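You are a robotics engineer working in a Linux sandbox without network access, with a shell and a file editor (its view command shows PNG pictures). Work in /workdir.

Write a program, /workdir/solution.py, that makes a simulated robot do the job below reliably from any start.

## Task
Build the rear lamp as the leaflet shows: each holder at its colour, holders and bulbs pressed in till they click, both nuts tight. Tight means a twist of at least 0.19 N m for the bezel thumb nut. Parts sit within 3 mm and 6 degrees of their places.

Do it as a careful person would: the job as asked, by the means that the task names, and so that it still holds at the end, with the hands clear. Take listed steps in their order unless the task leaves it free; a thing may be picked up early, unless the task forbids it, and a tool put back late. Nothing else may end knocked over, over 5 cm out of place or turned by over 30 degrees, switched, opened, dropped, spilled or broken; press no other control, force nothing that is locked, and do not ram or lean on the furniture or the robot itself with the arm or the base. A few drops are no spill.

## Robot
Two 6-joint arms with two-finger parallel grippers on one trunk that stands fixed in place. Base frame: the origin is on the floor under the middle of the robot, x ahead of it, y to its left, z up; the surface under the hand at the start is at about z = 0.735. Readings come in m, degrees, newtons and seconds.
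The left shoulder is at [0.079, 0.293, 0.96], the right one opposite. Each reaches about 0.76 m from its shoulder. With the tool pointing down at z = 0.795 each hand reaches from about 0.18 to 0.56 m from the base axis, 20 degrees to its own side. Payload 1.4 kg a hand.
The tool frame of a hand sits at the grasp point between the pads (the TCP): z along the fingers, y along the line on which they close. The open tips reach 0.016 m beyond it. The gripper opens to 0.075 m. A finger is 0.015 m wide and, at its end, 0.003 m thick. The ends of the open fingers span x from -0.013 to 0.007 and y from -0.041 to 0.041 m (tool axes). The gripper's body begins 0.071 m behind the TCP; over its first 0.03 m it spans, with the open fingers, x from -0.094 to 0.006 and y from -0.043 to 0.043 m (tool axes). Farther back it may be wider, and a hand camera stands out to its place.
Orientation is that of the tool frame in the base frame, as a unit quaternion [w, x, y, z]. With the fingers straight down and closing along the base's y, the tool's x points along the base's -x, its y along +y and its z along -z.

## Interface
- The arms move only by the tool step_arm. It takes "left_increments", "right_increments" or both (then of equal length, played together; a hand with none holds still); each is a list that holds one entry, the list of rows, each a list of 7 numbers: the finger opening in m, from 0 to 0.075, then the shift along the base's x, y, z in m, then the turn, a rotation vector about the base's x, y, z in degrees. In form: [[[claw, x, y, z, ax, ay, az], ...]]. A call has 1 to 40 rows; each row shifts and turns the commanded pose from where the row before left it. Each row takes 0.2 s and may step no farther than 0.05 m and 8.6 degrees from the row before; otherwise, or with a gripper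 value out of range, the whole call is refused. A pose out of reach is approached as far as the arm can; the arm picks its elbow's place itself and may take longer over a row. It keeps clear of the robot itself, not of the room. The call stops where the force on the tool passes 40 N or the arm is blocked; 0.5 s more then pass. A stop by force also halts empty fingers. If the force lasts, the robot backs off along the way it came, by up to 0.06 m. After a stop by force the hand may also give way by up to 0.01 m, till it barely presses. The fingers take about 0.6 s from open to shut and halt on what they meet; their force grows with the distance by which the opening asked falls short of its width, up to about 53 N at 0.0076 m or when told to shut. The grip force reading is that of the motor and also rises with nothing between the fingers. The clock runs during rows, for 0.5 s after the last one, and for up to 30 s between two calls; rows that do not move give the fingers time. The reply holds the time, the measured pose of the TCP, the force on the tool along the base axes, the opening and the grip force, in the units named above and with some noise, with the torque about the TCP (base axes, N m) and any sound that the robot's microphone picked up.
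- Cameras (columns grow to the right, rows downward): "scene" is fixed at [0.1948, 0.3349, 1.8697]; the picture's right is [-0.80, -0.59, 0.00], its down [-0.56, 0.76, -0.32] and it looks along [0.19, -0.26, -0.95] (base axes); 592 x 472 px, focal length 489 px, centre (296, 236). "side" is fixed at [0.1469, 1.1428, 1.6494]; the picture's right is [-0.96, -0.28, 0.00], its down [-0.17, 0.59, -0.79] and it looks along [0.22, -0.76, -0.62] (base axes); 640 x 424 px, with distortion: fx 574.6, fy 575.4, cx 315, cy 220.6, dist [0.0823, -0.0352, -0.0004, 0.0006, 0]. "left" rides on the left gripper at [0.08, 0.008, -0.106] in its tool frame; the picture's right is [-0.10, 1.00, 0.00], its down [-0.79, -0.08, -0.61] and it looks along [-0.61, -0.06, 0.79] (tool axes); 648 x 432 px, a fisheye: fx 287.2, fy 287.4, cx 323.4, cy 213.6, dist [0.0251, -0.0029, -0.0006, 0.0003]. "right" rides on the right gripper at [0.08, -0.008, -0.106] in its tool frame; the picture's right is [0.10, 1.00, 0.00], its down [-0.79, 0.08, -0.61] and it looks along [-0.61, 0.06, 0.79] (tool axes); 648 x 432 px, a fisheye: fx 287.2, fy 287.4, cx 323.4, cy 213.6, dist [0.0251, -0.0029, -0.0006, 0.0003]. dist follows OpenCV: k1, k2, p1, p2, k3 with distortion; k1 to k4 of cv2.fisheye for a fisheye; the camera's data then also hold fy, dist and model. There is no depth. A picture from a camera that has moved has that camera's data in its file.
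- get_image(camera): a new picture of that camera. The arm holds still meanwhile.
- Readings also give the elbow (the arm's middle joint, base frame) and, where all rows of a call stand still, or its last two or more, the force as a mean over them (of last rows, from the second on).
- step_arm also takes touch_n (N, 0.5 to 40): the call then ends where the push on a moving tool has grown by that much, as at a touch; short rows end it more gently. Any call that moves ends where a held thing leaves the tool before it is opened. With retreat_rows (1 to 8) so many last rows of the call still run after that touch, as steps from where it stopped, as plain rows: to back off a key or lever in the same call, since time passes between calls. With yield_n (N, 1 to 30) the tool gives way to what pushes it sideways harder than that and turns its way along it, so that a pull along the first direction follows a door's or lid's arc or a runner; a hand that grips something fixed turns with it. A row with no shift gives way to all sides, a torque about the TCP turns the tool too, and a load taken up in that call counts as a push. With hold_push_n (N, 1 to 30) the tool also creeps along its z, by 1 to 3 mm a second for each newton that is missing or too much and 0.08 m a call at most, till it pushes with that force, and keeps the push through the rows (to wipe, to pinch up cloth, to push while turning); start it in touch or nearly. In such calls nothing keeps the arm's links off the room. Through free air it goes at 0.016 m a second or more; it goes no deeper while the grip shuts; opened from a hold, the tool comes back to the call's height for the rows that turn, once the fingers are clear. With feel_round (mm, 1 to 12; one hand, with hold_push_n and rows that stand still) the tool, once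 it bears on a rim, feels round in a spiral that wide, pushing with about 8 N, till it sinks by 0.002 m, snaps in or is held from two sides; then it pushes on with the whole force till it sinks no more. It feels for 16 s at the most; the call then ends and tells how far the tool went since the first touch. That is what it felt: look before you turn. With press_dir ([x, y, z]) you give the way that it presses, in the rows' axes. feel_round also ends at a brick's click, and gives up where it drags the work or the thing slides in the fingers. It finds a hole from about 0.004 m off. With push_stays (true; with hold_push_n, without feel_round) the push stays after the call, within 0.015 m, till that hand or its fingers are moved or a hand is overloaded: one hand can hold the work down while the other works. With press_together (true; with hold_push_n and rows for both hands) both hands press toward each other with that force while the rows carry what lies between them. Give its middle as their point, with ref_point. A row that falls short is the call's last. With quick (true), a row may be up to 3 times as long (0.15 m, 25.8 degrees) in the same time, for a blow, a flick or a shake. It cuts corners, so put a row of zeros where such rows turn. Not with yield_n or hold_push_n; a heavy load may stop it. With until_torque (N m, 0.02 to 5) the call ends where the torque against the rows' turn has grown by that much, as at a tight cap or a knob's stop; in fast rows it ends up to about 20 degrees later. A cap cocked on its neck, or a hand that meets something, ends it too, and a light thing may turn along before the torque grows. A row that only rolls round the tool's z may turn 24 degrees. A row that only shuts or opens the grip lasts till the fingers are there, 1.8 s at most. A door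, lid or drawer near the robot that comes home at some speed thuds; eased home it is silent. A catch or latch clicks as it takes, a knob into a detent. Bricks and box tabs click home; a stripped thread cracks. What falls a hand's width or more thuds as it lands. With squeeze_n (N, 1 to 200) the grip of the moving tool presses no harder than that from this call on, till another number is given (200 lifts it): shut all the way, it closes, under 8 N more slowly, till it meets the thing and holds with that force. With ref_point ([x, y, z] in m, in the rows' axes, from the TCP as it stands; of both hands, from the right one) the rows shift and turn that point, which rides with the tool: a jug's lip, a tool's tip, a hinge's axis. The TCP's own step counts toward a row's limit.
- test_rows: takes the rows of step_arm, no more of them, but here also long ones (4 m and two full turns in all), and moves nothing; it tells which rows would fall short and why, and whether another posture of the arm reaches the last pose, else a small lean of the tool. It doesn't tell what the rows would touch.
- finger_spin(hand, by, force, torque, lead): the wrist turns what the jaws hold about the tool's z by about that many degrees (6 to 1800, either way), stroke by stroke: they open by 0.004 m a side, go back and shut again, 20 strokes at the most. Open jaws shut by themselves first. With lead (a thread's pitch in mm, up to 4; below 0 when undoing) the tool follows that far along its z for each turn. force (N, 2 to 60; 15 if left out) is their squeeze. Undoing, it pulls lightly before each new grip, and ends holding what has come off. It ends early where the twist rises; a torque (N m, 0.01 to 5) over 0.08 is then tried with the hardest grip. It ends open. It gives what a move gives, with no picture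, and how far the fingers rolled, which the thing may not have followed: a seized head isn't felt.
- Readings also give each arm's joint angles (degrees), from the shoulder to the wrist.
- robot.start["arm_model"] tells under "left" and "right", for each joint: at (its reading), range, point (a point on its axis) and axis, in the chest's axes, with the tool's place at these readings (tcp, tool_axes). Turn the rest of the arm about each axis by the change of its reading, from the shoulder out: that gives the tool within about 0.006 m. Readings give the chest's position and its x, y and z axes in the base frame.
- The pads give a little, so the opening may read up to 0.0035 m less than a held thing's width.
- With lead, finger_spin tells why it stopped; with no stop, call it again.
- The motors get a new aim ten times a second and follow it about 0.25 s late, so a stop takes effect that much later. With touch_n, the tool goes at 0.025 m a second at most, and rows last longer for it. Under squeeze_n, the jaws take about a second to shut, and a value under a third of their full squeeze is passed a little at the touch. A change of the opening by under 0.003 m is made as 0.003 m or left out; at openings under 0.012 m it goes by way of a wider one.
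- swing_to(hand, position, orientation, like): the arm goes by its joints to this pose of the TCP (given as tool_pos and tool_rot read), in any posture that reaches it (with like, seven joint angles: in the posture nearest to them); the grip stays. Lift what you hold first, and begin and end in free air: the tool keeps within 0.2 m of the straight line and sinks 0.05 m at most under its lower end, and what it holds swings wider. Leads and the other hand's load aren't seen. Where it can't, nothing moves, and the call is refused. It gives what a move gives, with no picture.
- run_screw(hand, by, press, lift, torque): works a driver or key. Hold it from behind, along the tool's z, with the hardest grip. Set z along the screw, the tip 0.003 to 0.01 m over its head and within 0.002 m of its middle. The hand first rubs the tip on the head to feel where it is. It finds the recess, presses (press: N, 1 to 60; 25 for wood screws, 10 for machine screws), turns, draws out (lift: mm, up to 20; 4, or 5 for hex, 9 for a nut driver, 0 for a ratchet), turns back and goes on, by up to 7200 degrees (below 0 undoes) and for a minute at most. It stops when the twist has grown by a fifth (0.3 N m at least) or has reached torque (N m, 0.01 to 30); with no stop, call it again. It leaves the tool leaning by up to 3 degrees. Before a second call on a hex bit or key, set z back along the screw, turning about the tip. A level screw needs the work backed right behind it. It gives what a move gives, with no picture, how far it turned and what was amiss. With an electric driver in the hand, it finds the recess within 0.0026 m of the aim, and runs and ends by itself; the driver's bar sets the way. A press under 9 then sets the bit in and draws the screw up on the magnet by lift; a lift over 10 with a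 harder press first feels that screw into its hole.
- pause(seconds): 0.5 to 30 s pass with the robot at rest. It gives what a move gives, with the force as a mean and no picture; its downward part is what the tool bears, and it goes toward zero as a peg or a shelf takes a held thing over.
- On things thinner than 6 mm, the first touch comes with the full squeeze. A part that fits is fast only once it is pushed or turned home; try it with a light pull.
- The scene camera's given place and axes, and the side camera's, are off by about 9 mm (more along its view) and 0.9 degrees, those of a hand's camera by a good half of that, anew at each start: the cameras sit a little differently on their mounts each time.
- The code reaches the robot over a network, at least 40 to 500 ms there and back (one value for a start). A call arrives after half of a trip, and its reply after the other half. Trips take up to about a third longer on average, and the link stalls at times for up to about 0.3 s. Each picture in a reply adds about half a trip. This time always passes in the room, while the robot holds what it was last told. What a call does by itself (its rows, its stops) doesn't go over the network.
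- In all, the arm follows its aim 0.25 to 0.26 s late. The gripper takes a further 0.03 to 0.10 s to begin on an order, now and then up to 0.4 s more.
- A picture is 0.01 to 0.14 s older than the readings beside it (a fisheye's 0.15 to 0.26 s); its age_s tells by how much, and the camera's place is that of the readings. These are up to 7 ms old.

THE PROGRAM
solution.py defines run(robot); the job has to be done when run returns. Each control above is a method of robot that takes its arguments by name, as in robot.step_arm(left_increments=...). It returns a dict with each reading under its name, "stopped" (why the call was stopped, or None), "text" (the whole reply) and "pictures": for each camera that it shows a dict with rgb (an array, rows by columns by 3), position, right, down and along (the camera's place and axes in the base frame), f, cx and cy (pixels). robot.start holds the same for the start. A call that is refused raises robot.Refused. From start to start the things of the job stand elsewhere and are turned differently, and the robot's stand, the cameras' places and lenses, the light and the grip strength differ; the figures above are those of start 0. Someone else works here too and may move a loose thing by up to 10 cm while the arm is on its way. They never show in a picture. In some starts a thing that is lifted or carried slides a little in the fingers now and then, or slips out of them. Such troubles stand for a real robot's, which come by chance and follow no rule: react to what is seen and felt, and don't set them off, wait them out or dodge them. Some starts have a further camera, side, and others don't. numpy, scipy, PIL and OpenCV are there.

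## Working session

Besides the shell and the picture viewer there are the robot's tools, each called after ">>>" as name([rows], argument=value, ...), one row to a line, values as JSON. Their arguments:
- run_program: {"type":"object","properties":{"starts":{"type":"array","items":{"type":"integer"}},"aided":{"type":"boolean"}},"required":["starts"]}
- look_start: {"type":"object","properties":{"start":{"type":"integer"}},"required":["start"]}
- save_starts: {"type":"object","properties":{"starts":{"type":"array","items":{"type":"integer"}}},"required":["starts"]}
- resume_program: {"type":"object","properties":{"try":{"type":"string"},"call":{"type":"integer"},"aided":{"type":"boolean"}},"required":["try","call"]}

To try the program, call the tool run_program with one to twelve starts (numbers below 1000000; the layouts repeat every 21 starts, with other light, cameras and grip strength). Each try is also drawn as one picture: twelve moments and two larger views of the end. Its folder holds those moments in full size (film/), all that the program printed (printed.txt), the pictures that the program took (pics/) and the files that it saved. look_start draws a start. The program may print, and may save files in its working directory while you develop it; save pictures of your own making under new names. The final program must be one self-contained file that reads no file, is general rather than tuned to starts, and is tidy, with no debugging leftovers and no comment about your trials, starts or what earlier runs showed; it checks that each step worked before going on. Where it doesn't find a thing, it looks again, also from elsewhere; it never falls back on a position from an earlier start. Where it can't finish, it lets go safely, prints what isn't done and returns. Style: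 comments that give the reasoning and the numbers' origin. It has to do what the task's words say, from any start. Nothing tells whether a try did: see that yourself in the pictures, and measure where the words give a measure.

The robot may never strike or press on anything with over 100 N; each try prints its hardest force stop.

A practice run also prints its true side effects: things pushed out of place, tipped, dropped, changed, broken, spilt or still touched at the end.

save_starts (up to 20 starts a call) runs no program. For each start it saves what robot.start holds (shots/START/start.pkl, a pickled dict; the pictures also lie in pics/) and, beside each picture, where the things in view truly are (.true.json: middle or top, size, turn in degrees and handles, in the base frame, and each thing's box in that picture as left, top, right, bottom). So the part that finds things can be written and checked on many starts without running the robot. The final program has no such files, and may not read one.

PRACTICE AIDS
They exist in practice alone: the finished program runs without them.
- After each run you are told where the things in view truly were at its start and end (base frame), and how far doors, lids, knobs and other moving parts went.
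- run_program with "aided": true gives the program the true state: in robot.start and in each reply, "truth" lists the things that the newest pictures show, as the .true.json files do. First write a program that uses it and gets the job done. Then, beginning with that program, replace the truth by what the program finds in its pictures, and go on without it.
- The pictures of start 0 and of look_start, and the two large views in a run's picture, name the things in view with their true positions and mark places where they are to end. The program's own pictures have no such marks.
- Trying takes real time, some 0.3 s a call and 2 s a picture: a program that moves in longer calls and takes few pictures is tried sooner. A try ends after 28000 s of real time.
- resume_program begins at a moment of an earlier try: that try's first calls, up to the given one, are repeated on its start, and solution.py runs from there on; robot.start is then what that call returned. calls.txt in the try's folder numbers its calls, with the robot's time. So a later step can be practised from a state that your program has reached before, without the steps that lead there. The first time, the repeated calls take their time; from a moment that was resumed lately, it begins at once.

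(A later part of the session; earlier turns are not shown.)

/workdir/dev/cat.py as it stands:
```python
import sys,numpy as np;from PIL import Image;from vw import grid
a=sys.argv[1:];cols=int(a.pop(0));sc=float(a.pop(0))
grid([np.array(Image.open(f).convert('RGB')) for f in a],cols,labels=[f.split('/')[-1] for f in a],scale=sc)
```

```bash
cd /workdir/runs/016_start0 && grep -v -E "lowered (42|22)|^\[[0-9]+\] sight" out.txt | cut -c1-170 | awk 'NR<=130'
```

```text
[199] checkpoint 0 ('holder', 'orange') -102 t=393.8
[207]   found orange holder [ 407.24 -185.43  744.79] tilt 90.76 merit 0.77 [ 0.8  -1.11 -1.32]
[207] grip right cost 11.06 tilt 20.01 opening 26.80
[215]    lowered 0 [ 0.17 -0.22 -1.41  0.23 -0.18 -0.02] lag [-0.05  0.43 -0.15  0.13 -0.    0.06]
[217] shut 22.00 of 22.80 52.70 [ 0.08 -0.74 -1.54  0.02 -0.32 -0.  ]
[219] in hand 0.78 [-0.61  0.13  0.61  0.    1.    0.27]
[219] purpose lay
[221] in hand 0.78 [ 0.02 -0.07  0.53  0.    1.85  0.13]
[224]    lowered -1 [ 1.07 -1.48  0.52 -0.26 -0.37 -0.21] lag [ 0.14  0.25  0.31 -0.3  -0.26 -0.07]
[234]   found orange holder [ 301.38 -471.3   745.09] tilt 88.83 merit 0.83 [-9.85 10.11 -0.77]
[234] grip right cost 15.04 tilt 1.17 opening 33.80
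[242]    lowered 0 [ 1.53 -0.89  1.84 -0.09 -0.21  0.32] lag [ 0.19  0.16  0.21 -0.54  0.12  0.08]
[244] shut 21.70 of 22.80 53.30 [ 2.21 -1.77  1.57 -0.36 -0.45  0.47]
[246] in hand 0.77 [-0.84  0.3  -0.42 -0.    0.38 -0.72]
[246] purpose lay
[248] in hand 0.73 [-0.93  0.38 -0.52 -0.    0.1  -0.93]
[251]    lowered -1 [-1.26  0.43  0.92  0.07  0.23 -0.1 ] lag [-0.02  0.37  0.24 -0.83  0.2   0.13]
[261]   found orange holder [ 307.61 -477.43  744.84] tilt 87.08 merit 0.71 [-1.19  2.01 -1.45]
[261] grip right cost 30.09 tilt 2.08 opening 33.80
[269]    lowered 0 [-1.2   0.21  0.12 -0.1   0.42  0.09] lag [ 0.07  0.69 -0.23 -0.13  0.16  0.19]
[271] shut 21.70 of 22.80 53.30 [-0.72 -0.08  0.11 -0.05  0.31  0.09]
[273] in hand 0.65 [ 0.64  0.08 -0.99  0.    1.16 -0.01]
[273] purpose lay
[275] in hand 0.73 [ 0.94  0.08 -1.15 -0.    0.33  0.04]
[278]    lowered -1 [-0.75  1.56  1.4   0.3  -0.18 -0.19] lag [ 0.18  0.76 -0.4  -0.22 -0.22 -0.02]
[288]   found orange holder [ 317.52 -485.11  745.16] tilt 94.14 merit 0.66 [ 8.33 -6.58 -1.63]
[288] grip right cost 60.19 tilt 0.86 opening 33.80
[296]    lowered 0 [-0.71  0.61  0.14 -0.03  0.2  -0.36] lag [-0.19  0.81 -0.66  0.29  0.06  0.52]
[298] shut 21.70 of 22.80 53.40 [-1.22  0.52 -0.7   0.24  0.42 -0.37]
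[300] in hand 0.75 [ 0.94 -0.07  1.18 -0.02  3.8   0.64]
[300] purpose lay
[302] in hand 0.79 [0.86 0.17 1.3  0.   4.21 0.18]
[305]    lowered -1 [ 0.13 -0.42  1.13  0.   -0.01 -0.35] lag [ 0.22  0.64 -0.48 -0.37 -0.06  0.22]
[307] TROUBLE the orange holder does not come to lie so that it can be put in
[316]   found orange holder [ 306.55 -475.14  745.31] tilt 87.71 merit 0.82 [-3.66  5.15 -1.17]
[316] grip right cost 7.01 tilt 2.29 opening 33.80
[324]    lowered 0 [ 1.14 -1.09  1.34 -0.17 -0.35  0.16] lag [ 0.37  0.51  0.01 -0.55 -0.02 -0.36]
[326] shut 21.70 of 22.80 52.30 [ 1.43 -1.57  0.48 -0.37 -0.44  0.16]
[328] in hand 0.73 [-0.92  0.16 -0.33  0.   -0.74 -0.24]
[328] purpose lay
[330] in hand 0.72 [-1.15  0.21 -0.18  0.01 -1.   -0.37]
[333]    lowered -1 [-0.61  1.01  0.83 -0.06  0.35 -0.13] lag [-0.03  0.96 -0.29 -0.69  0.28  0.31]
[343]   found orange holder [ 303.16 -474.31  745.29] tilt 88.16 merit 0.82 [-6.27  4.57 -0.92]
[343] grip right cost 15.01 tilt 1.84 opening 33.80
[351]    lowered 0 [ 0.58 -0.34  0.16 -0.06  0.16  0.18] lag [-0.11  0.7  -0.39 -0.6   0.21  0.13]
[353] shut 21.70 of 22.80 52.70 [ 0.68 -0.35 -0.05 -0.06  0.16  0.18]
[355] SLID [-0.71  0.    2.25 -0.   -4.   -0.  ]
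[355] in hand 0.73 [ 0.39  0.11 -0.23 -0.01  1.9   0.26]
[355] purpose lay
[357] in hand 0.73 [ 0.74  0.13 -0.54 -0.01  2.4   0.11]
[360]    lowered -1 [0.8  0.08 0.55 0.07 0.15 0.11] lag [-0.01  0.95 -0.41 -0.52 -0.06  0.33]
[370]   found orange holder [ 311.33 -475.1   744.61] tilt 85.35 merit 0.69 [ 0.45  4.71 -1.3 ]
[370] grip right cost 13.43 tilt 31.73 opening 26.80
[378]    lowered 0 [ 0.13 -0.16 10.06 -0.45  0.36  0.01] lag [-0.11  2.74 -0.62 -1.98  0.31  0.39]
[380] shut 0.00 of 22.80 40.60 [ 6.83 -0.66  7.39 -1.36 -0.38  0.65]
[380] TROUBLE the fingers did not get a proper hold
[424]   found red holder [ 358.09 -410.72  745.56] tilt 90.08 merit 0.80 [ 0.83  0.21 -1.35]
[424]   found orange holder [ 235.19 -587.96  746.14] tilt 87.83 merit 0.79
[424]   found blue holder [ 412.66 -555.55  746.18] tilt 90.74 merit 0.77 [-0.1   0.06 -0.48]
[432]   found orange holder [ 234.56 -588.1   745.59] tilt 89.74 merit 0.87 [-0.62 -0.14 -0.55]
[432] grip right cost 10.37 tilt 20.53 opening 26.80
[440]    lowered 0 [-0.9  -0.43  0.34  0.23 -0.02 -0.25] lag [-0.04  0.98 -0.87  0.03  0.27  0.59]
[442] shut 22.00 of 22.80 53.10 [-1.17 -1.38  0.83 -0.12 -0.1   0.05]
[444] in hand 0.77 [ 0.22  0.09 -0.18 -0.05 -1.46  0.46]
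[444] purpose lay
[446] in hand 0.69 [-0.24 -0.02 -0.32  0.    2.05 -0.02]
[449]    lowered -1 [-0.12 -0.27  0.62 -0.18 -0.04 -0.23] lag [ 0.04  1.48 -1.21 -0.05  0.03  0.49]
[459]   found orange holder [ 312.97 -483.58  745.66] tilt 91.94 merit 0.74 [ 3.17 -3.15 -0.3 ]
[459] grip right cost 7.14 tilt 46.94 opening 33.80
[467]    lowered 0 [-1.66  1.99 -1.39  0.68  0.44  0.08] lag [ 0.24  1.1  -1.39  0.08 -0.44  0.46]
[469] shut 21.70 of 22.80 53.10 [-1.18  1.49 -1.72  0.31  0.18  0.55]
[471] SLID [ 4.19  0.    2.52  0.    8.   -0.  ]
[471] in hand 0.76 [-0.12  0.1  -0.48 -0.12  0.43 -0.06]
[471] purpose stand
[473] SLID [ 2.24  0.    4.97  0.    8.   -0.  ]
[473] in hand 0.72 [-1.56  0.13 -0.13  0.21 -2.29  0.33]
[476]    lowered -1 [ 0.83 -0.67  0.15  0.36  0.01  0.25] lag [-0.22  1.52 -1.9   0.57  0.12  0.32]
[486]   found orange holder [ 316.06 -474.27  748.87] tilt 0.32 merit 0.93 [ 5.23  6.26 -0.41]
[486] grip right cost 0.00 tilt 0.32 opening 33.80
[494]    lowered 0 [ 0.04 -0.89 -0.32  0.11 -0.02  0.15] lag [ 0.1   1.36 -1.21  0.39 -0.23 -0.04]
[496] shut 22.00 of 22.80 53.30 [-1.71  0.49 -1.99  0.32  0.68  0.24]
[498] in hand 0.60 [-0.22  0.13 -0.76 -0.2  -0.01  0.  ]
[498] purpose home
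[500]    lowered 0 [-1.26  1.08  0.05  0.03  0.05 -0.07] lag [-0.56  0.37  0.45 -0.29 -0.24  0.86]
[501] in hand 0.57 [-0.31  0.14 -0.82 -0.24 -0.42 -0.  ]
[502]    lowered 0 [-2.05 -0.48 -0.45 -0.1   0.24 -0.05] lag [-0.7   0.47  0.17 -0.28 -0.42  1.03]
[503] in hand 0.63 [-0.23  0.22 -0.98 -0.38 -0.23 -0.  ]
[507]    hover 0 [-0.03 -0.2  -0.13]
[508]    push [0. 0. 8.] 0 -> [ 0.49 -1.19  9.39  0.05 -0.   -0.07] [-0.62 -0.98  0.43] 
[509]    push [0. 0. 3.] 9 -> [-2.13  1.1   3.9   0.26  0.51 -0.14] [-0.72 -2.13  6.39] 
[510]    push [0. 0. 0.] 3 -> [ 0.35  0.09  4.88  0.17  0.3  -0.13] [-0.5  -0.91  4.1 ] 
[511]    push [0. 0. 0.] 10 -> [-0.89  0.59  2.72  0.52  0.27 -0.12] [-1.11 -1.87  8.96] 
[512]    push [0. 0. 0.] 15 -> [-2.08  0.92  1.27  0.4   0.56 -0.14] [ 0.12 -0.45 13.4 ] 
[513]    >> step_arm heard: snap
[513]    push [0. 0. 0.] 20 -> [-1.97  0.68 -3.91  0.44  0.67 -0.25] [ 0.19 -0.73 15.88] 
[514]    push [-1.66  0.47 -3.92] 0 -> [ 0.48  0.4  -0.23  0.63 -0.03 -0.36] [0.34 0.53 1.24] 
[517] SEAT orange holder [-0.18 -0.11  0.57  0.04  0.58  0.  ] 0.86
[517] checkpoint 1 ('holder', 'red') -34 t=964.8
[525]   found red holder [ 357.91 -411.64  745.66] tilt 88.54 merit 0.82 [-0.18 -0.92  0.11]
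[525] grip right cost 7.00 tilt 1.46 opening 33.80
[533]    lowered 0 [-1.67  0.83 -0.33  0.25  0.58 -0.11] lag [-0.35  1.57 -1.56 -0.27  0.36  0.36]
[535] shut 21.70 of 22.80 53.20 [-0.72  0.43 -0.25  0.19  0.49 -0.11]
[537] in hand 0.81 [ 0.23  0.21 -0.61 -0.03 -1.58  0.76]
[537] purpose lay
[539] in hand 0.79 [-0.31  0.14 -0.82  0.    2.08  0.11]
[542]    lowered -1 [ 1.74 -1.73  0.73 -0.14  0.   -0.1 ] lag [ 0.09  1.08 -0.03 -1.28 -0.01 -0.  ]
[552]   found red holder [ 311.37 -485.53  745.35] tilt 86.56 merit 0.66 [-0.27 -3.67 -0.73]
[552] grip right cost 5.88 tilt 41.56 opening 33.80
[560]    lowered 0 [-0.66 -0.05 -0.37 -0.    0.02  0.12] lag [ 0.25  1.35 -1.33  0.04  0.03 -0.23]
[562] shut 21.70 of 22.80 52.80 [-0.66 -0.04 -0.61 -0.12 -0.14 -0.07]
[564] SLID [ 3.95  0.    1.91 -0.    8.    0.  ]
[564] in hand 0.62 [-0.25  0.06  1.02 -0.2   1.06 -0.26]
[564] purpose stand
[566] SLID [ 1.73  0.    5.05 -0.    8.   -0.  ]
[566] in hand 0.77 [-0.91  0.17  0.38  0.22 -1.44  0.22]
[569]    lowered -1 [-0.13 -0.8  -0.09  0.23 -0.16 -0.44] lag [-0.26  1.52 -1.48  0.16 -0.09  0.56]
[579]   found red holder [ 317.12 -473.85  748.88] tilt 0.08 merit 0.92 [ 7.22  6.83 -0.14]
[579] grip right cost 0.00 tilt 0.08 opening 33.80
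[587]    lowered 0 [ 0.48 -0.64 -0.5  -0.17 -0.16 -0.19] lag [ 0.03  1.53 -1.03 -0.17  0.16  0.13]
[589] shut 22.00 of 22.80 52.70 [ 0.03 -0.66 -0.77 -0.01 -0.01 -0.03]
[591] in hand 0.69 [ 0.5   0.04 -0.52  0.22 -0.33  0.  ]
[591] purpose home
[593]    lowered 0 [-0.34  0.54 -0.83 -0.28  0.13  0.32] lag [-0.75  1.16 -0.47 -0.02  0.16  0.82]
[594] in hand 0.71 [ 0.15  0.04 -0.59 -0.24 -0.58 -0.  ]
[595]    lowered 0 [-0.64 -0.06 -0.3  -0.01  0.38  0.32] lag [-0.72  1.08 -0.36 -0.22 -0.16  0.47]
[596] in hand 0.77 [ 0.16 -0.06 -0.25 -0.05 -0.2  -0.  ]
[598]    hover 1 [-0.07 -0.31  0.14]
[599]    push [0. 0. 8.] 0 -> [ 0.29  0.23  9.16  0.1  -0.23 -0.12] [-0.3  -0.75  0.84] 
[600]    push [0. 0. 3.] 9 -> [-1.07  1.02  3.01  0.71  0.01 -0.19] [0.31 1.21 9.21] 
[601]    push [0. 0. 0.] 3 -> [ 0.5   0.2   3.63  0.55 -0.01 -0.19] [0.15 0.94 5.86] 
```

```bash
cd /workdir/runs/016_start0 && grep -E "checkpoint|TROUBLE|SEAT|SLID|purpose|grip |>>" out.txt | cut -c1-170 | tail -n +12
```

```text
[328] purpose lay
[343] grip right cost 15.01 tilt 1.84 opening 33.80
[355] SLID [-0.71  0.    2.25 -0.   -4.   -0.  ]
[355] purpose lay
[370] grip right cost 13.43 tilt 31.73 opening 26.80
[380] TROUBLE the fingers did not get a proper hold
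[432] grip right cost 10.37 tilt 20.53 opening 26.80
[444] purpose lay
[459] grip right cost 7.14 tilt 46.94 opening 33.80
[471] SLID [ 4.19  0.    2.52  0.    8.   -0.  ]
[471] purpose stand
[473] SLID [ 2.24  0.    4.97  0.    8.   -0.  ]
[486] grip right cost 0.00 tilt 0.32 opening 33.80
[498] purpose home
[513]    >> step_arm heard: snap
[517] SEAT orange holder [-0.18 -0.11  0.57  0.04  0.58  0.  ] 0.86
[517] checkpoint 1 ('holder', 'red') -34 t=964.8
[525] grip right cost 7.00 tilt 1.46 opening 33.80
[537] purpose lay
[552] grip right cost 5.88 tilt 41.56 opening 33.80
[564] SLID [ 3.95  0.    1.91 -0.    8.    0.  ]
[564] purpose stand
[566] SLID [ 1.73  0.    5.05 -0.    8.   -0.  ]
[579] grip right cost 0.00 tilt 0.08 opening 33.80
[591] purpose home
[604]    >> step_arm heard: snap
[608] SEAT red holder [ 0.01 -0.26  0.97 -0.16  0.03  0.  ] 0.94
[608] checkpoint 2 ('holder', 'blue') 34 t=1131.3
[616] grip right cost 5.58 tilt 46.06 opening 33.80
[628] SLID [3.73 0.   2.03 0.   8.   0.  ]
[628] purpose stand
[630] SLID [2.39 0.   3.98 0.   8.   0.  ]
[643] grip right cost 0.00 tilt 0.06 opening 33.80
[655] purpose home
[660] SLID [ 4.22  0.   -1.84 -0.    8.    0.  ]
[660] TROUBLE the thing has slipped in the fingers
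[675] grip right cost 0.00 tilt 0.26 opening 33.80
[687] SLID [ 2.12  0.   -2.3   0.    4.    0.  ]
[687] purpose home
[701]    >> step_arm heard: snap
[705] SEAT blue holder [-0.19 -0.   -0.55  1.75  2.04 -0.01] 0.71
[705] checkpoint 3 ('holder', 'white') 102 t=1302.8
[713] grip right cost 0.01 tilt 0.22 opening 33.80
[725] SLID [0.   0.   2.25 0.   0.   0.  ]
[725] purpose home
[730] SLID [ 4.46  0.   -0.31  0.    8.    0.  ]
[738]    >> step_arm heard: snap
[742] SEAT white holder [ 0.27 -0.27  0.57  3.53 -0.76  0.01] 0.93
[742] checkpoint 4 ('cup', 'grey') -102 t=1370.8
[751] grip left cost 0.00 tilt 0.63 opening 61.40
[763] purpose home
[766] SLID [0.07 0.   6.75 0.   0.   0.  ]
[780] SEAT grey cup [ 0.34  0.12  0.81 -0.22 -0.03  0.3 ] 0.58
[780] checkpoint 5 ('cup', 'grey') -34 t=1435.3
[788] grip left cost 0.00 tilt 0.52 opening 61.40
[800] purpose home
[814] SEAT grey cup [-0.33  0.06 -0.35 -0.84  0.86  0.04] 0.66
[814] checkpoint 6 ('cup', 'grey') 34 t=1492.1
[822] grip left cost 0.00 tilt 0.78 opening 61.40
[834] purpose home
[850] SEAT grey cup [ 0.18  0.16  1.23 -0.35  0.58  0.01] 0.58
[850] checkpoint 7 ('cup', 'grey') 102 t=1552.5
[858] grip left cost 0.09 tilt 13.65 opening 61.40
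[870] purpose home
[885] SEAT grey cup [-0.32 -0.07  1.   -0.41  0.29  0.05] 0.61
[885] checkpoint 8 ('bulb', 'amber') -102 t=1612.5
[894] grip right cost 0.10 tilt 14.07 opening 35.00
[906] purpose home
[909] SLID [16.3   0.   -4.63 -0.   24.   -0.  ]
[911] SLID [ 4.76  0.   -2.24 -0.    8.   -0.  ]
[984] TROUBLE the amber bulb does not go in
[999] grip right cost 3.07 tilt 24.58 opening 35.00
[1011] purpose loose
[1016] SLID [ 1.69  0.   -6.22 -0.    8.    0.  ]
[1088]    >> step_arm heard: snap
[1092] SEAT amber bulb [-0.05 -0.25  2.53 -1.16 -0.61  0.02] 0.40
[1092] TROUBLE the amber bulb does not sit right
```

```bash
cd /workdir/runs/016_start0/dbg && python3 ../../../dev/cat.py 5 0.62 0375* 0467* 0464* 0471* 0473* 0564* 0566* 0660* 0687* 0725* 0730* 0766* 0906* 0909* 0911* 1016* 1092* 2>&1 | tail -1; ls | grep -E "^(037|046|047|056|066|090|091|101|109)" | tr '\n' ' '
```

```text
FileNotFoundError: [Errno 2] No such file or directory: '0467*'
0370_insp0.jpg 0370_insp1.jpg 0373_sight.jpg 0375_sight.jpg 0462_sight.jpg 0464_sight.jpg 0471_hand.jpg 0473_hand.jpg 0564_hand.jpg 0566_hand.jpg 0660_hand.jpg 0906_hand.jpg 0909_hand.jpg 0909_sight.jpg 0911_hand.jpg 0911_sight.jpg 1011_hand.jpg 1014_hand.jpg 1014_sight.jpg 1016_hand.jpg 1016_sight.jpg 1092_seat.jpg 1092_sight.jpg 
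```

```bash
cd /workdir/runs/016_start0/dbg && python3 ../../../dev/cat.py 5 0.62 0375* 0464* 0471* 0473* 0564* 0566* 0660* 0687* 0725* 0730_h* 0766_h* 0906* 0909_h* 0911_h* 1011* 1016_h* 1092_seat* 2>&1 | tail -1
```

```text
(no output)
```

View /workdir/tmp/m.png

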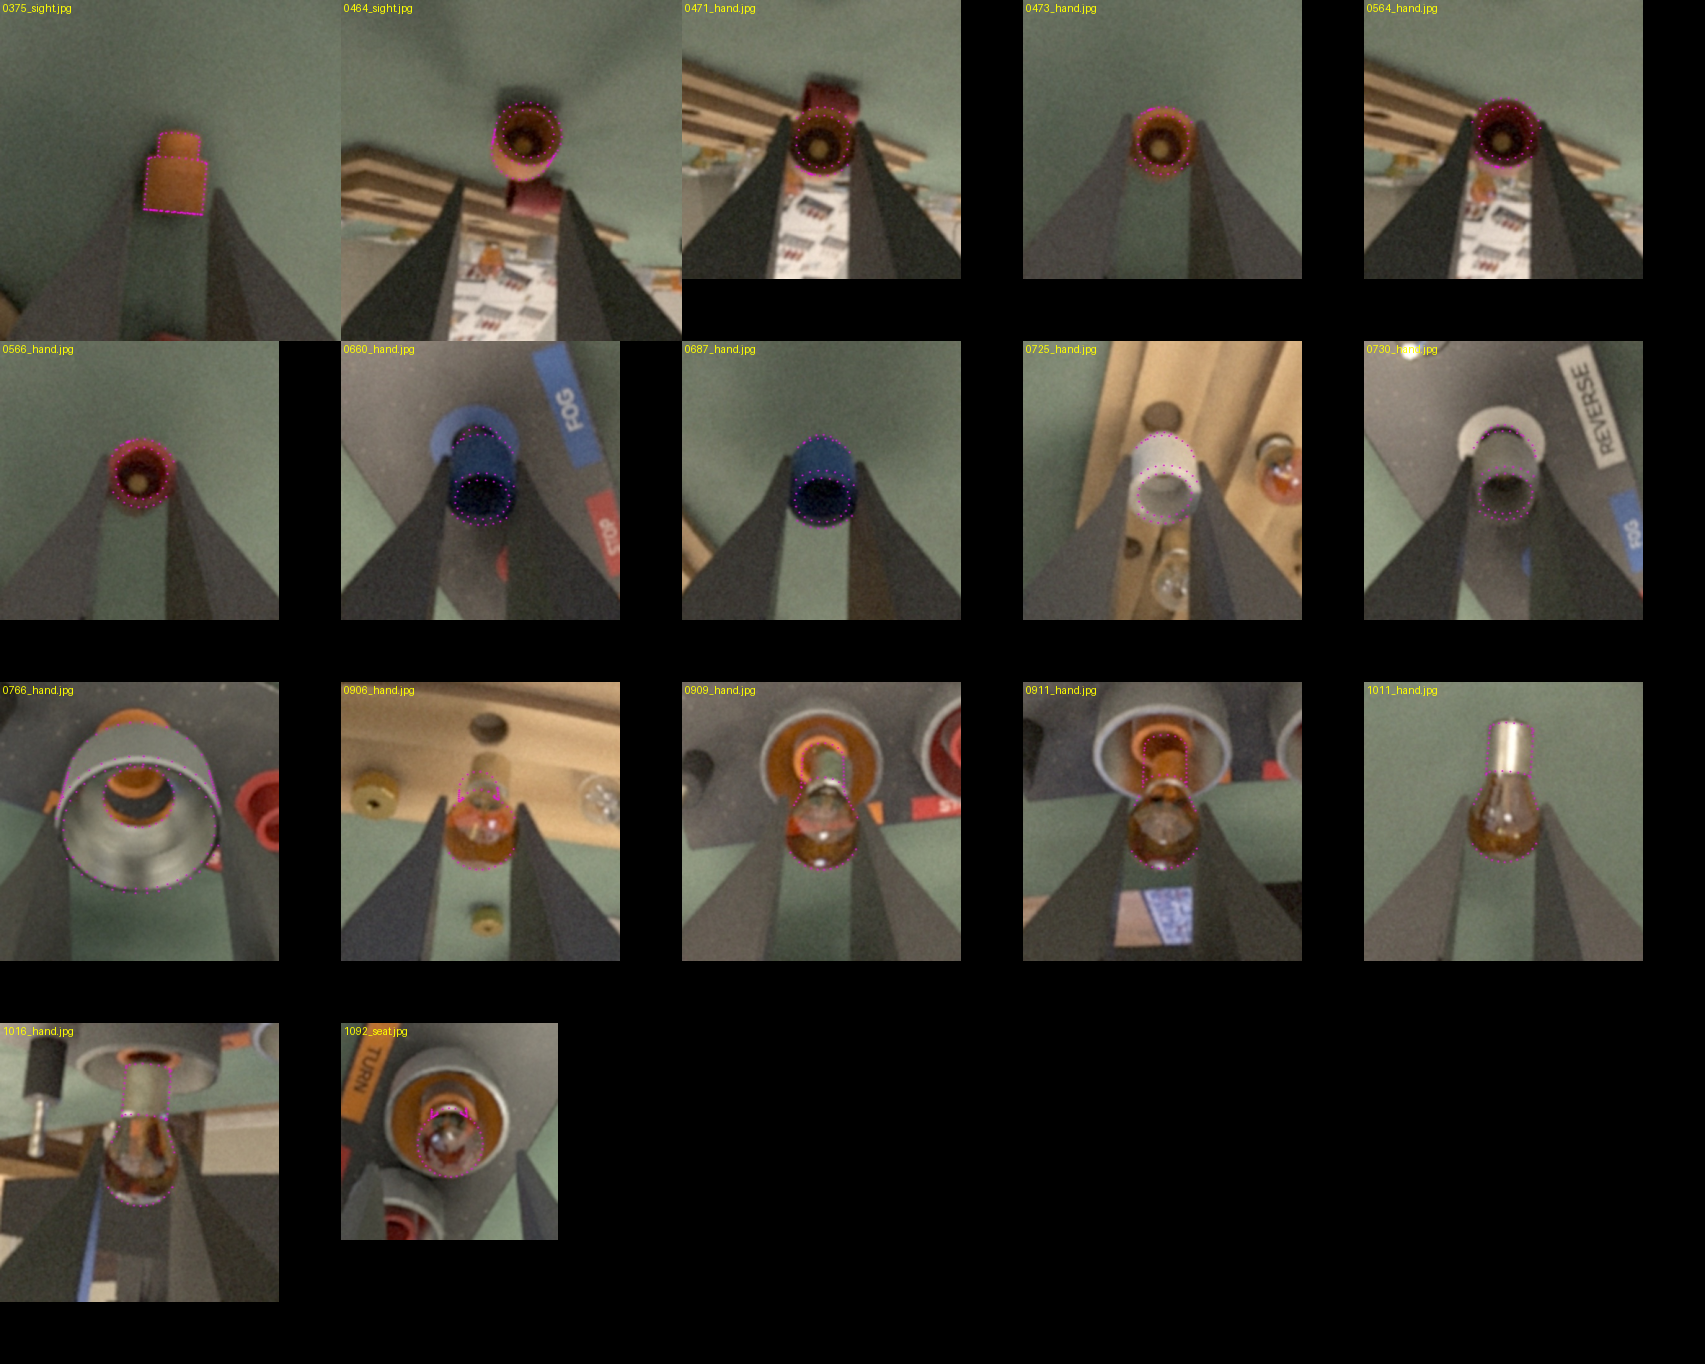

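```bash
cd /workdir/runs/016_start0 && awk -F'[][]' '($2>=762 && $2<=782) || ($2>=886 && $2<=922) || ($2>=999 && $2<=1030)|| ($2>=1062 && $2<=1092)' out.txt | grep -v lowered | cut -c1-150; cd dbg;  python3 ../../../dev/cat.py 5 0.8 0894* 0897* 0899*
```

```text
[763] in hand 0.81 [ 0.96  0.06 -0.41 -0.27  0.41  0.01]
[763] purpose home
[766] SLID [0.07 0.   6.75 0.   0.   0.  ]
[766] in hand 0.82 [ 0.23 -0.02 -1.8   0.23 -1.22 -0.  ]
[766] sight 0.77 411 drift [-0.17 -0.02  0.5   0.05  0.15 -0.07] moved in tool [ 0.47  0.17  0.35 -0.06  0.04 -0.49]
[768] in hand 0.82 [ 0.32 -0.02 -2.01  0.16 -1.22  0.01]
[768] sight 0.78 397 drift [ 0.24  0.24  0.46 -0.01  0.13  0.03] moved in tool [-1.48  0.26 -0.33  0.01 -0.09  0.04]
[773]    hover 0 [-0.85  0.48 -0.06]
[774]    push [ 0.  0. 18.] 0 -> [ 0.13 -0.3  18.9  -0.02  0.14 -0.01] [-0.19  0.25  0.12] 
[775]    push [ 0.  0. 13.] 2 -> [-1.21 -0.73 12.55 -0.23  0.07 -0.12] [ 0.3  -0.26  0.47] 
[776]    push [0. 0. 0.] 3 -> [-0.38 -0.33 -0.06  0.04  0.01 -0.12] [ 0.86 -0.09  2.32] 
[777]    push [-0.37 -0.35 -0.06] 0 -> [ 0.15  0.03  0.35  0.18 -0.06 -0.16] [0.1  0.07 1.05] 
[780] sight 0.77 397 drift [0.09 0.05 0.09 0.04 0.1  0.  ] moved in tool [-0.26  0.01 -0.48 -0.07 -0.08 -0.11]
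[780] SEAT grey cup [ 0.34  0.12  0.81 -0.22 -0.03  0.3 ] 0.58
[780] checkpoint 5 ('cup', 'grey') -34 t=1435.3
[894]   found amber bulb [ 477.51 -311.29  768.18] tilt 14.07 merit 0.62 [4.51 0.78 0.3 ]
[894] grip right cost 0.10 tilt 14.07 opening 35.00
[897] sight 0.84 50 drift [-0.15  0.21  0.19  0.01  0.04  0.  ] moved in tool [-0.51 -0.94  0.6  -0.03 -0.88 -0.05]
[899] sight 0.70 58 drift [-0.09  0.21 -0.21  0.04  0.02  0.01] moved in tool [-0.25 -0.32 -0.32  0.78 -0.26 -0.07]
[904] shut 23.60 of 24.00 26.10 [ 0.32 -1.63 -2.65 -0.46  0.03  0.08]
[906] in hand 0.43 [-1.95 -0.26 -0.96 -0.14 -3.51 -0.06]
[906] purpose home
[909] SLID [16.3   0.   -4.63 -0.   24.   -0.  ]
[909] in hand 0.67 [-0.22 -0.56  0.59  1.1   0.53 -0.42]
[909] sight 0.75 299 drift [-0.74  0.11 -0.05  0.27  0.13 -0.01] moved in tool [ 2.82  0.34 -0.59 -0.26  0.22  0.14]
[911] SLID [ 4.76  0.   -2.24 -0.    8.   -0.  ]
[911] in hand 0.35 [ 0.29 -0.04  0.59  0.23  1.87 -0.13]
[911] sight 0.81 192 drift [-0.39  0.21  0.03  0.22 -0.04 -0.03] moved in tool [ 0.25  0.43 -0.02 -0.06 -0.34 -0.04]
[915]    hover 0 [ 0.04 -0.55 -1.19]
[916]    push [ 0.   0.  11.8] 0 -> [-0.2   0.69 14.73  0.12  0.07 -0.13] [1.61 2.04 2.35] 
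[917]    push [0.  0.  6.8] 2 -> [ 0.01  0.88 13.93  0.12  0.07 -0.13] [1.31 1.35 4.66] 
[918]    push [ 0.   0.  19.8] 0 -> [-0.47 -0.28 18.8  -0.1   0.25 -0.2 ] [ 0.12 -0.27 -0.41] 
[920]    hover 1 [-0.2  -0.33  1.87]
[921]    push [ 0.   0.  11.8] 0 -> [ 0.97  1.7  13.96  0.34 -0.18 -0.08] [0.34 0.72 1.5 ] 
[922]    push [0.  0.  6.8] 2 -> [ 0.98  2.07 13.52  0.49 -0.34  0.12] [-1.29 -1.39  3.23] 
[999]   found amber bulb [ 307.57 -483.07  744.92] tilt 74.58 merit 0.35 [ -2.76  -2.97 -14.39]
[999] grip right cost 3.07 tilt 24.58 opening 35.00
[1002] sight 0.44 67 drift [ 0.37  0.29  0.04  0.01 -0.03 -0.05] moved in tool [-1.53 -0.62 -0.64  0.83 -0.14 -0.92]
[1004] sight 0.62 67 drift [ 0.02  0.09  1.    0.01 -0.01 -0.01] moved in tool [-0.17  0.52  1.22  0.22  0.47 -0.19]
[1009] shut 24.30 of 24.00 26.40 [-0.13 -0.72 -0.62 -0.07  0.18  0.3 ]
[1011] in hand 0.63 [-0.08 -0.08 -0.63  0.16  1.61 -0.18]
[1011] purpose loose
[1014] in hand 0.61 [ 0.77 -0.17  0.38 -0.07 -1.65  0.09]
[1014] sight 0.72 119 drift [-0.08 -0.07  0.65  0.07  0.15 -0.  ] moved in tool [ 0.17 -0.16  0.07  0.1   0.17 -0.09]
[1016] SLID [ 1.69  0.   -6.22 -0.    8.    0.  ]
[1016] in hand 0.59 [-0.08 -0.14  0.35  0.26  0.17 -0.4 ]
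[1016] sight 0.65 123 drift [ 0.36 -0.43  0.69  0.08 -0.06 -0.02] moved in tool [-1.36  0.16  1.58 -0.38 -0.3  -0.11]
[1018]    hover 1 [-0.33 -0.05  0.86]
[1019]    push [ 0.   0.  11.8] 0 -> [ 0.78  1.2  14.14  0.32  0.03 -0.01] [0.26 0.05 1.12] 
[1020]    push [0.  0.  6.8] 2 -> [ 0.2   1.18 13.01  0.53  0.39 -0.18] [-1.15 -0.88  3.29] 
[1021]    push [ 0.   0.  19.8] 0 -> [-1.3  -0.43 16.1   0.22  0.69 -0.24] [ 1.03  0.86 -0.55] 
[1023]    hover 1 [ 0.42 -0.46  1.46]
[1024]    push [ 0.   0.  11.8] 0 -> [ 2.77  1.9  15.97  0.43 -0.73  0.06] [-0.69 -0.11  0.4 ] 
[1025]    push [0.  0.  6.8] 2 -> [ 1.95  1.38 14.27  0.28 -0.68  0.02] [-0.35 -1.07  2.85] 
[1026]    push [ 0.   0.  19.8] 0 -> [ 0.64 -0.91 20.06 -0.27 -0.22  0.15] [-0.62 -0.19 -0.61] 
[1028]    hover 1 [0.58 0.08 1.32]
[1029]    push [-0.59  1.16 11.8 ] 0 -> [-1.38  0.72 14.59  0.15 -0.13 -0.35] [-1.22 -0.9   0.01] 
[1030]    push [-0.59  1.16  6.8 ] 2 -> [-1.84  0.86 12.66 -0.25  0.37 -0.47] [-1.12 -1.82  3.16] 
[1062]    hover 0.50 [0.27 0.17 1.8 ]
[1063]    push [-2.17 -1.25 11.8 ] 0 -> [-1.15 -0.71 14.29  0.45 -0.3  -0.01] [0.77 0.82 0.64] 
[1064]    push [-2.17 -1.25  6.8 ] 2 -> [-1.92 -0.75 13.23  0.31 -0.19 -0.31] [2.08 0.03 3.72] 
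[1065]    push [-2.17 -1.25 19.8 ] 0 -> [-2.08 -1.92 18.49 -0.01  0.17 -0.19] [-0.68 -0.54 -0.37] 
[1068]    hover 0.50 [ 0.39 -0.55 -1.1 ]
[1069]    push [ 0.  -2.5 11.8] 0 -> [ 0.14 -1.97 13.81 -0.2  -0.08  0.12] [-0.16 -0.68  0.12] 
[1070]    push [ 0.  -2.5  6.8] 2 -> [ 0.41 -2.72  3.51 -0.   -0.33  0.36] [-2.28  0.09  0.52] 
[1071]    push [0. 0. 4.] 3 -> [ 0.81  0.27  2.18  0.03 -0.34  0.22] [0.3  0.55 3.28] 
[1072]    push [0.59 0.26 2.2 ] 0 -> [ 0.03  1.45  2.67  0.47 -0.2   0.13] [0.28 0.19 1.51] 
[1078] sight 0.43 60 drift [ 0.31  0.16  0.19  0.01 -0.    0.  ] moved in tool [-0.8  -2.43 -0.12 -0.32 -0.29  0.1 ]
[1080] sight 0.61 55 drift [ 0.1  -0.18  0.11 -0.02  0.04 -0.  ] moved in tool [ 0.53  0.61 -0.3  -1.09 -0.34 -0.08]
[1085] shut 23.20 of 24.00 25.80 [-0.53  1.07 -2.39 -0.07 -0.37  0.11]
[1086]    push [0. 0. 0.] 3 -> [ 0.65 -0.08  2.2   0.08 -0.3  -0.01] [-1.47  1.14  3.89] 
[1087]    push [0. 0. 0.] 10 -> [ 0.66 -0.23  1.33  0.04 -0.14 -0.  ] [-0.75  0.47  9.93] 
[1088]    >> step_arm heard: snap
[1088]    push [0. 0. 0.] 15 -> [ 0.08 -1.09 -0.02 -0.16 -0.29 -0.06] [ 0.76 -0.7  14.27] 
[1089]    push [-0.13 -0.98 -0.03] 0 -> [ 0.69 -0.6   1.04 -0.02 -0.49 -0.17] [ 0.22 -0.98  1.31] 
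[1092] sight 0.88 234 drift [ 0.73  0.51 -0.7  -0.31  0.1   0.03] moved in tool [-0.3  -2.42 -0.5  -0.15  0.16 -0.13]
[1092] SEAT amber bulb [-0.05 -0.25  2.53 -1.16 -0.61  0.02] 0.40
[1092] TROUBLE the amber bulb does not sit right
```

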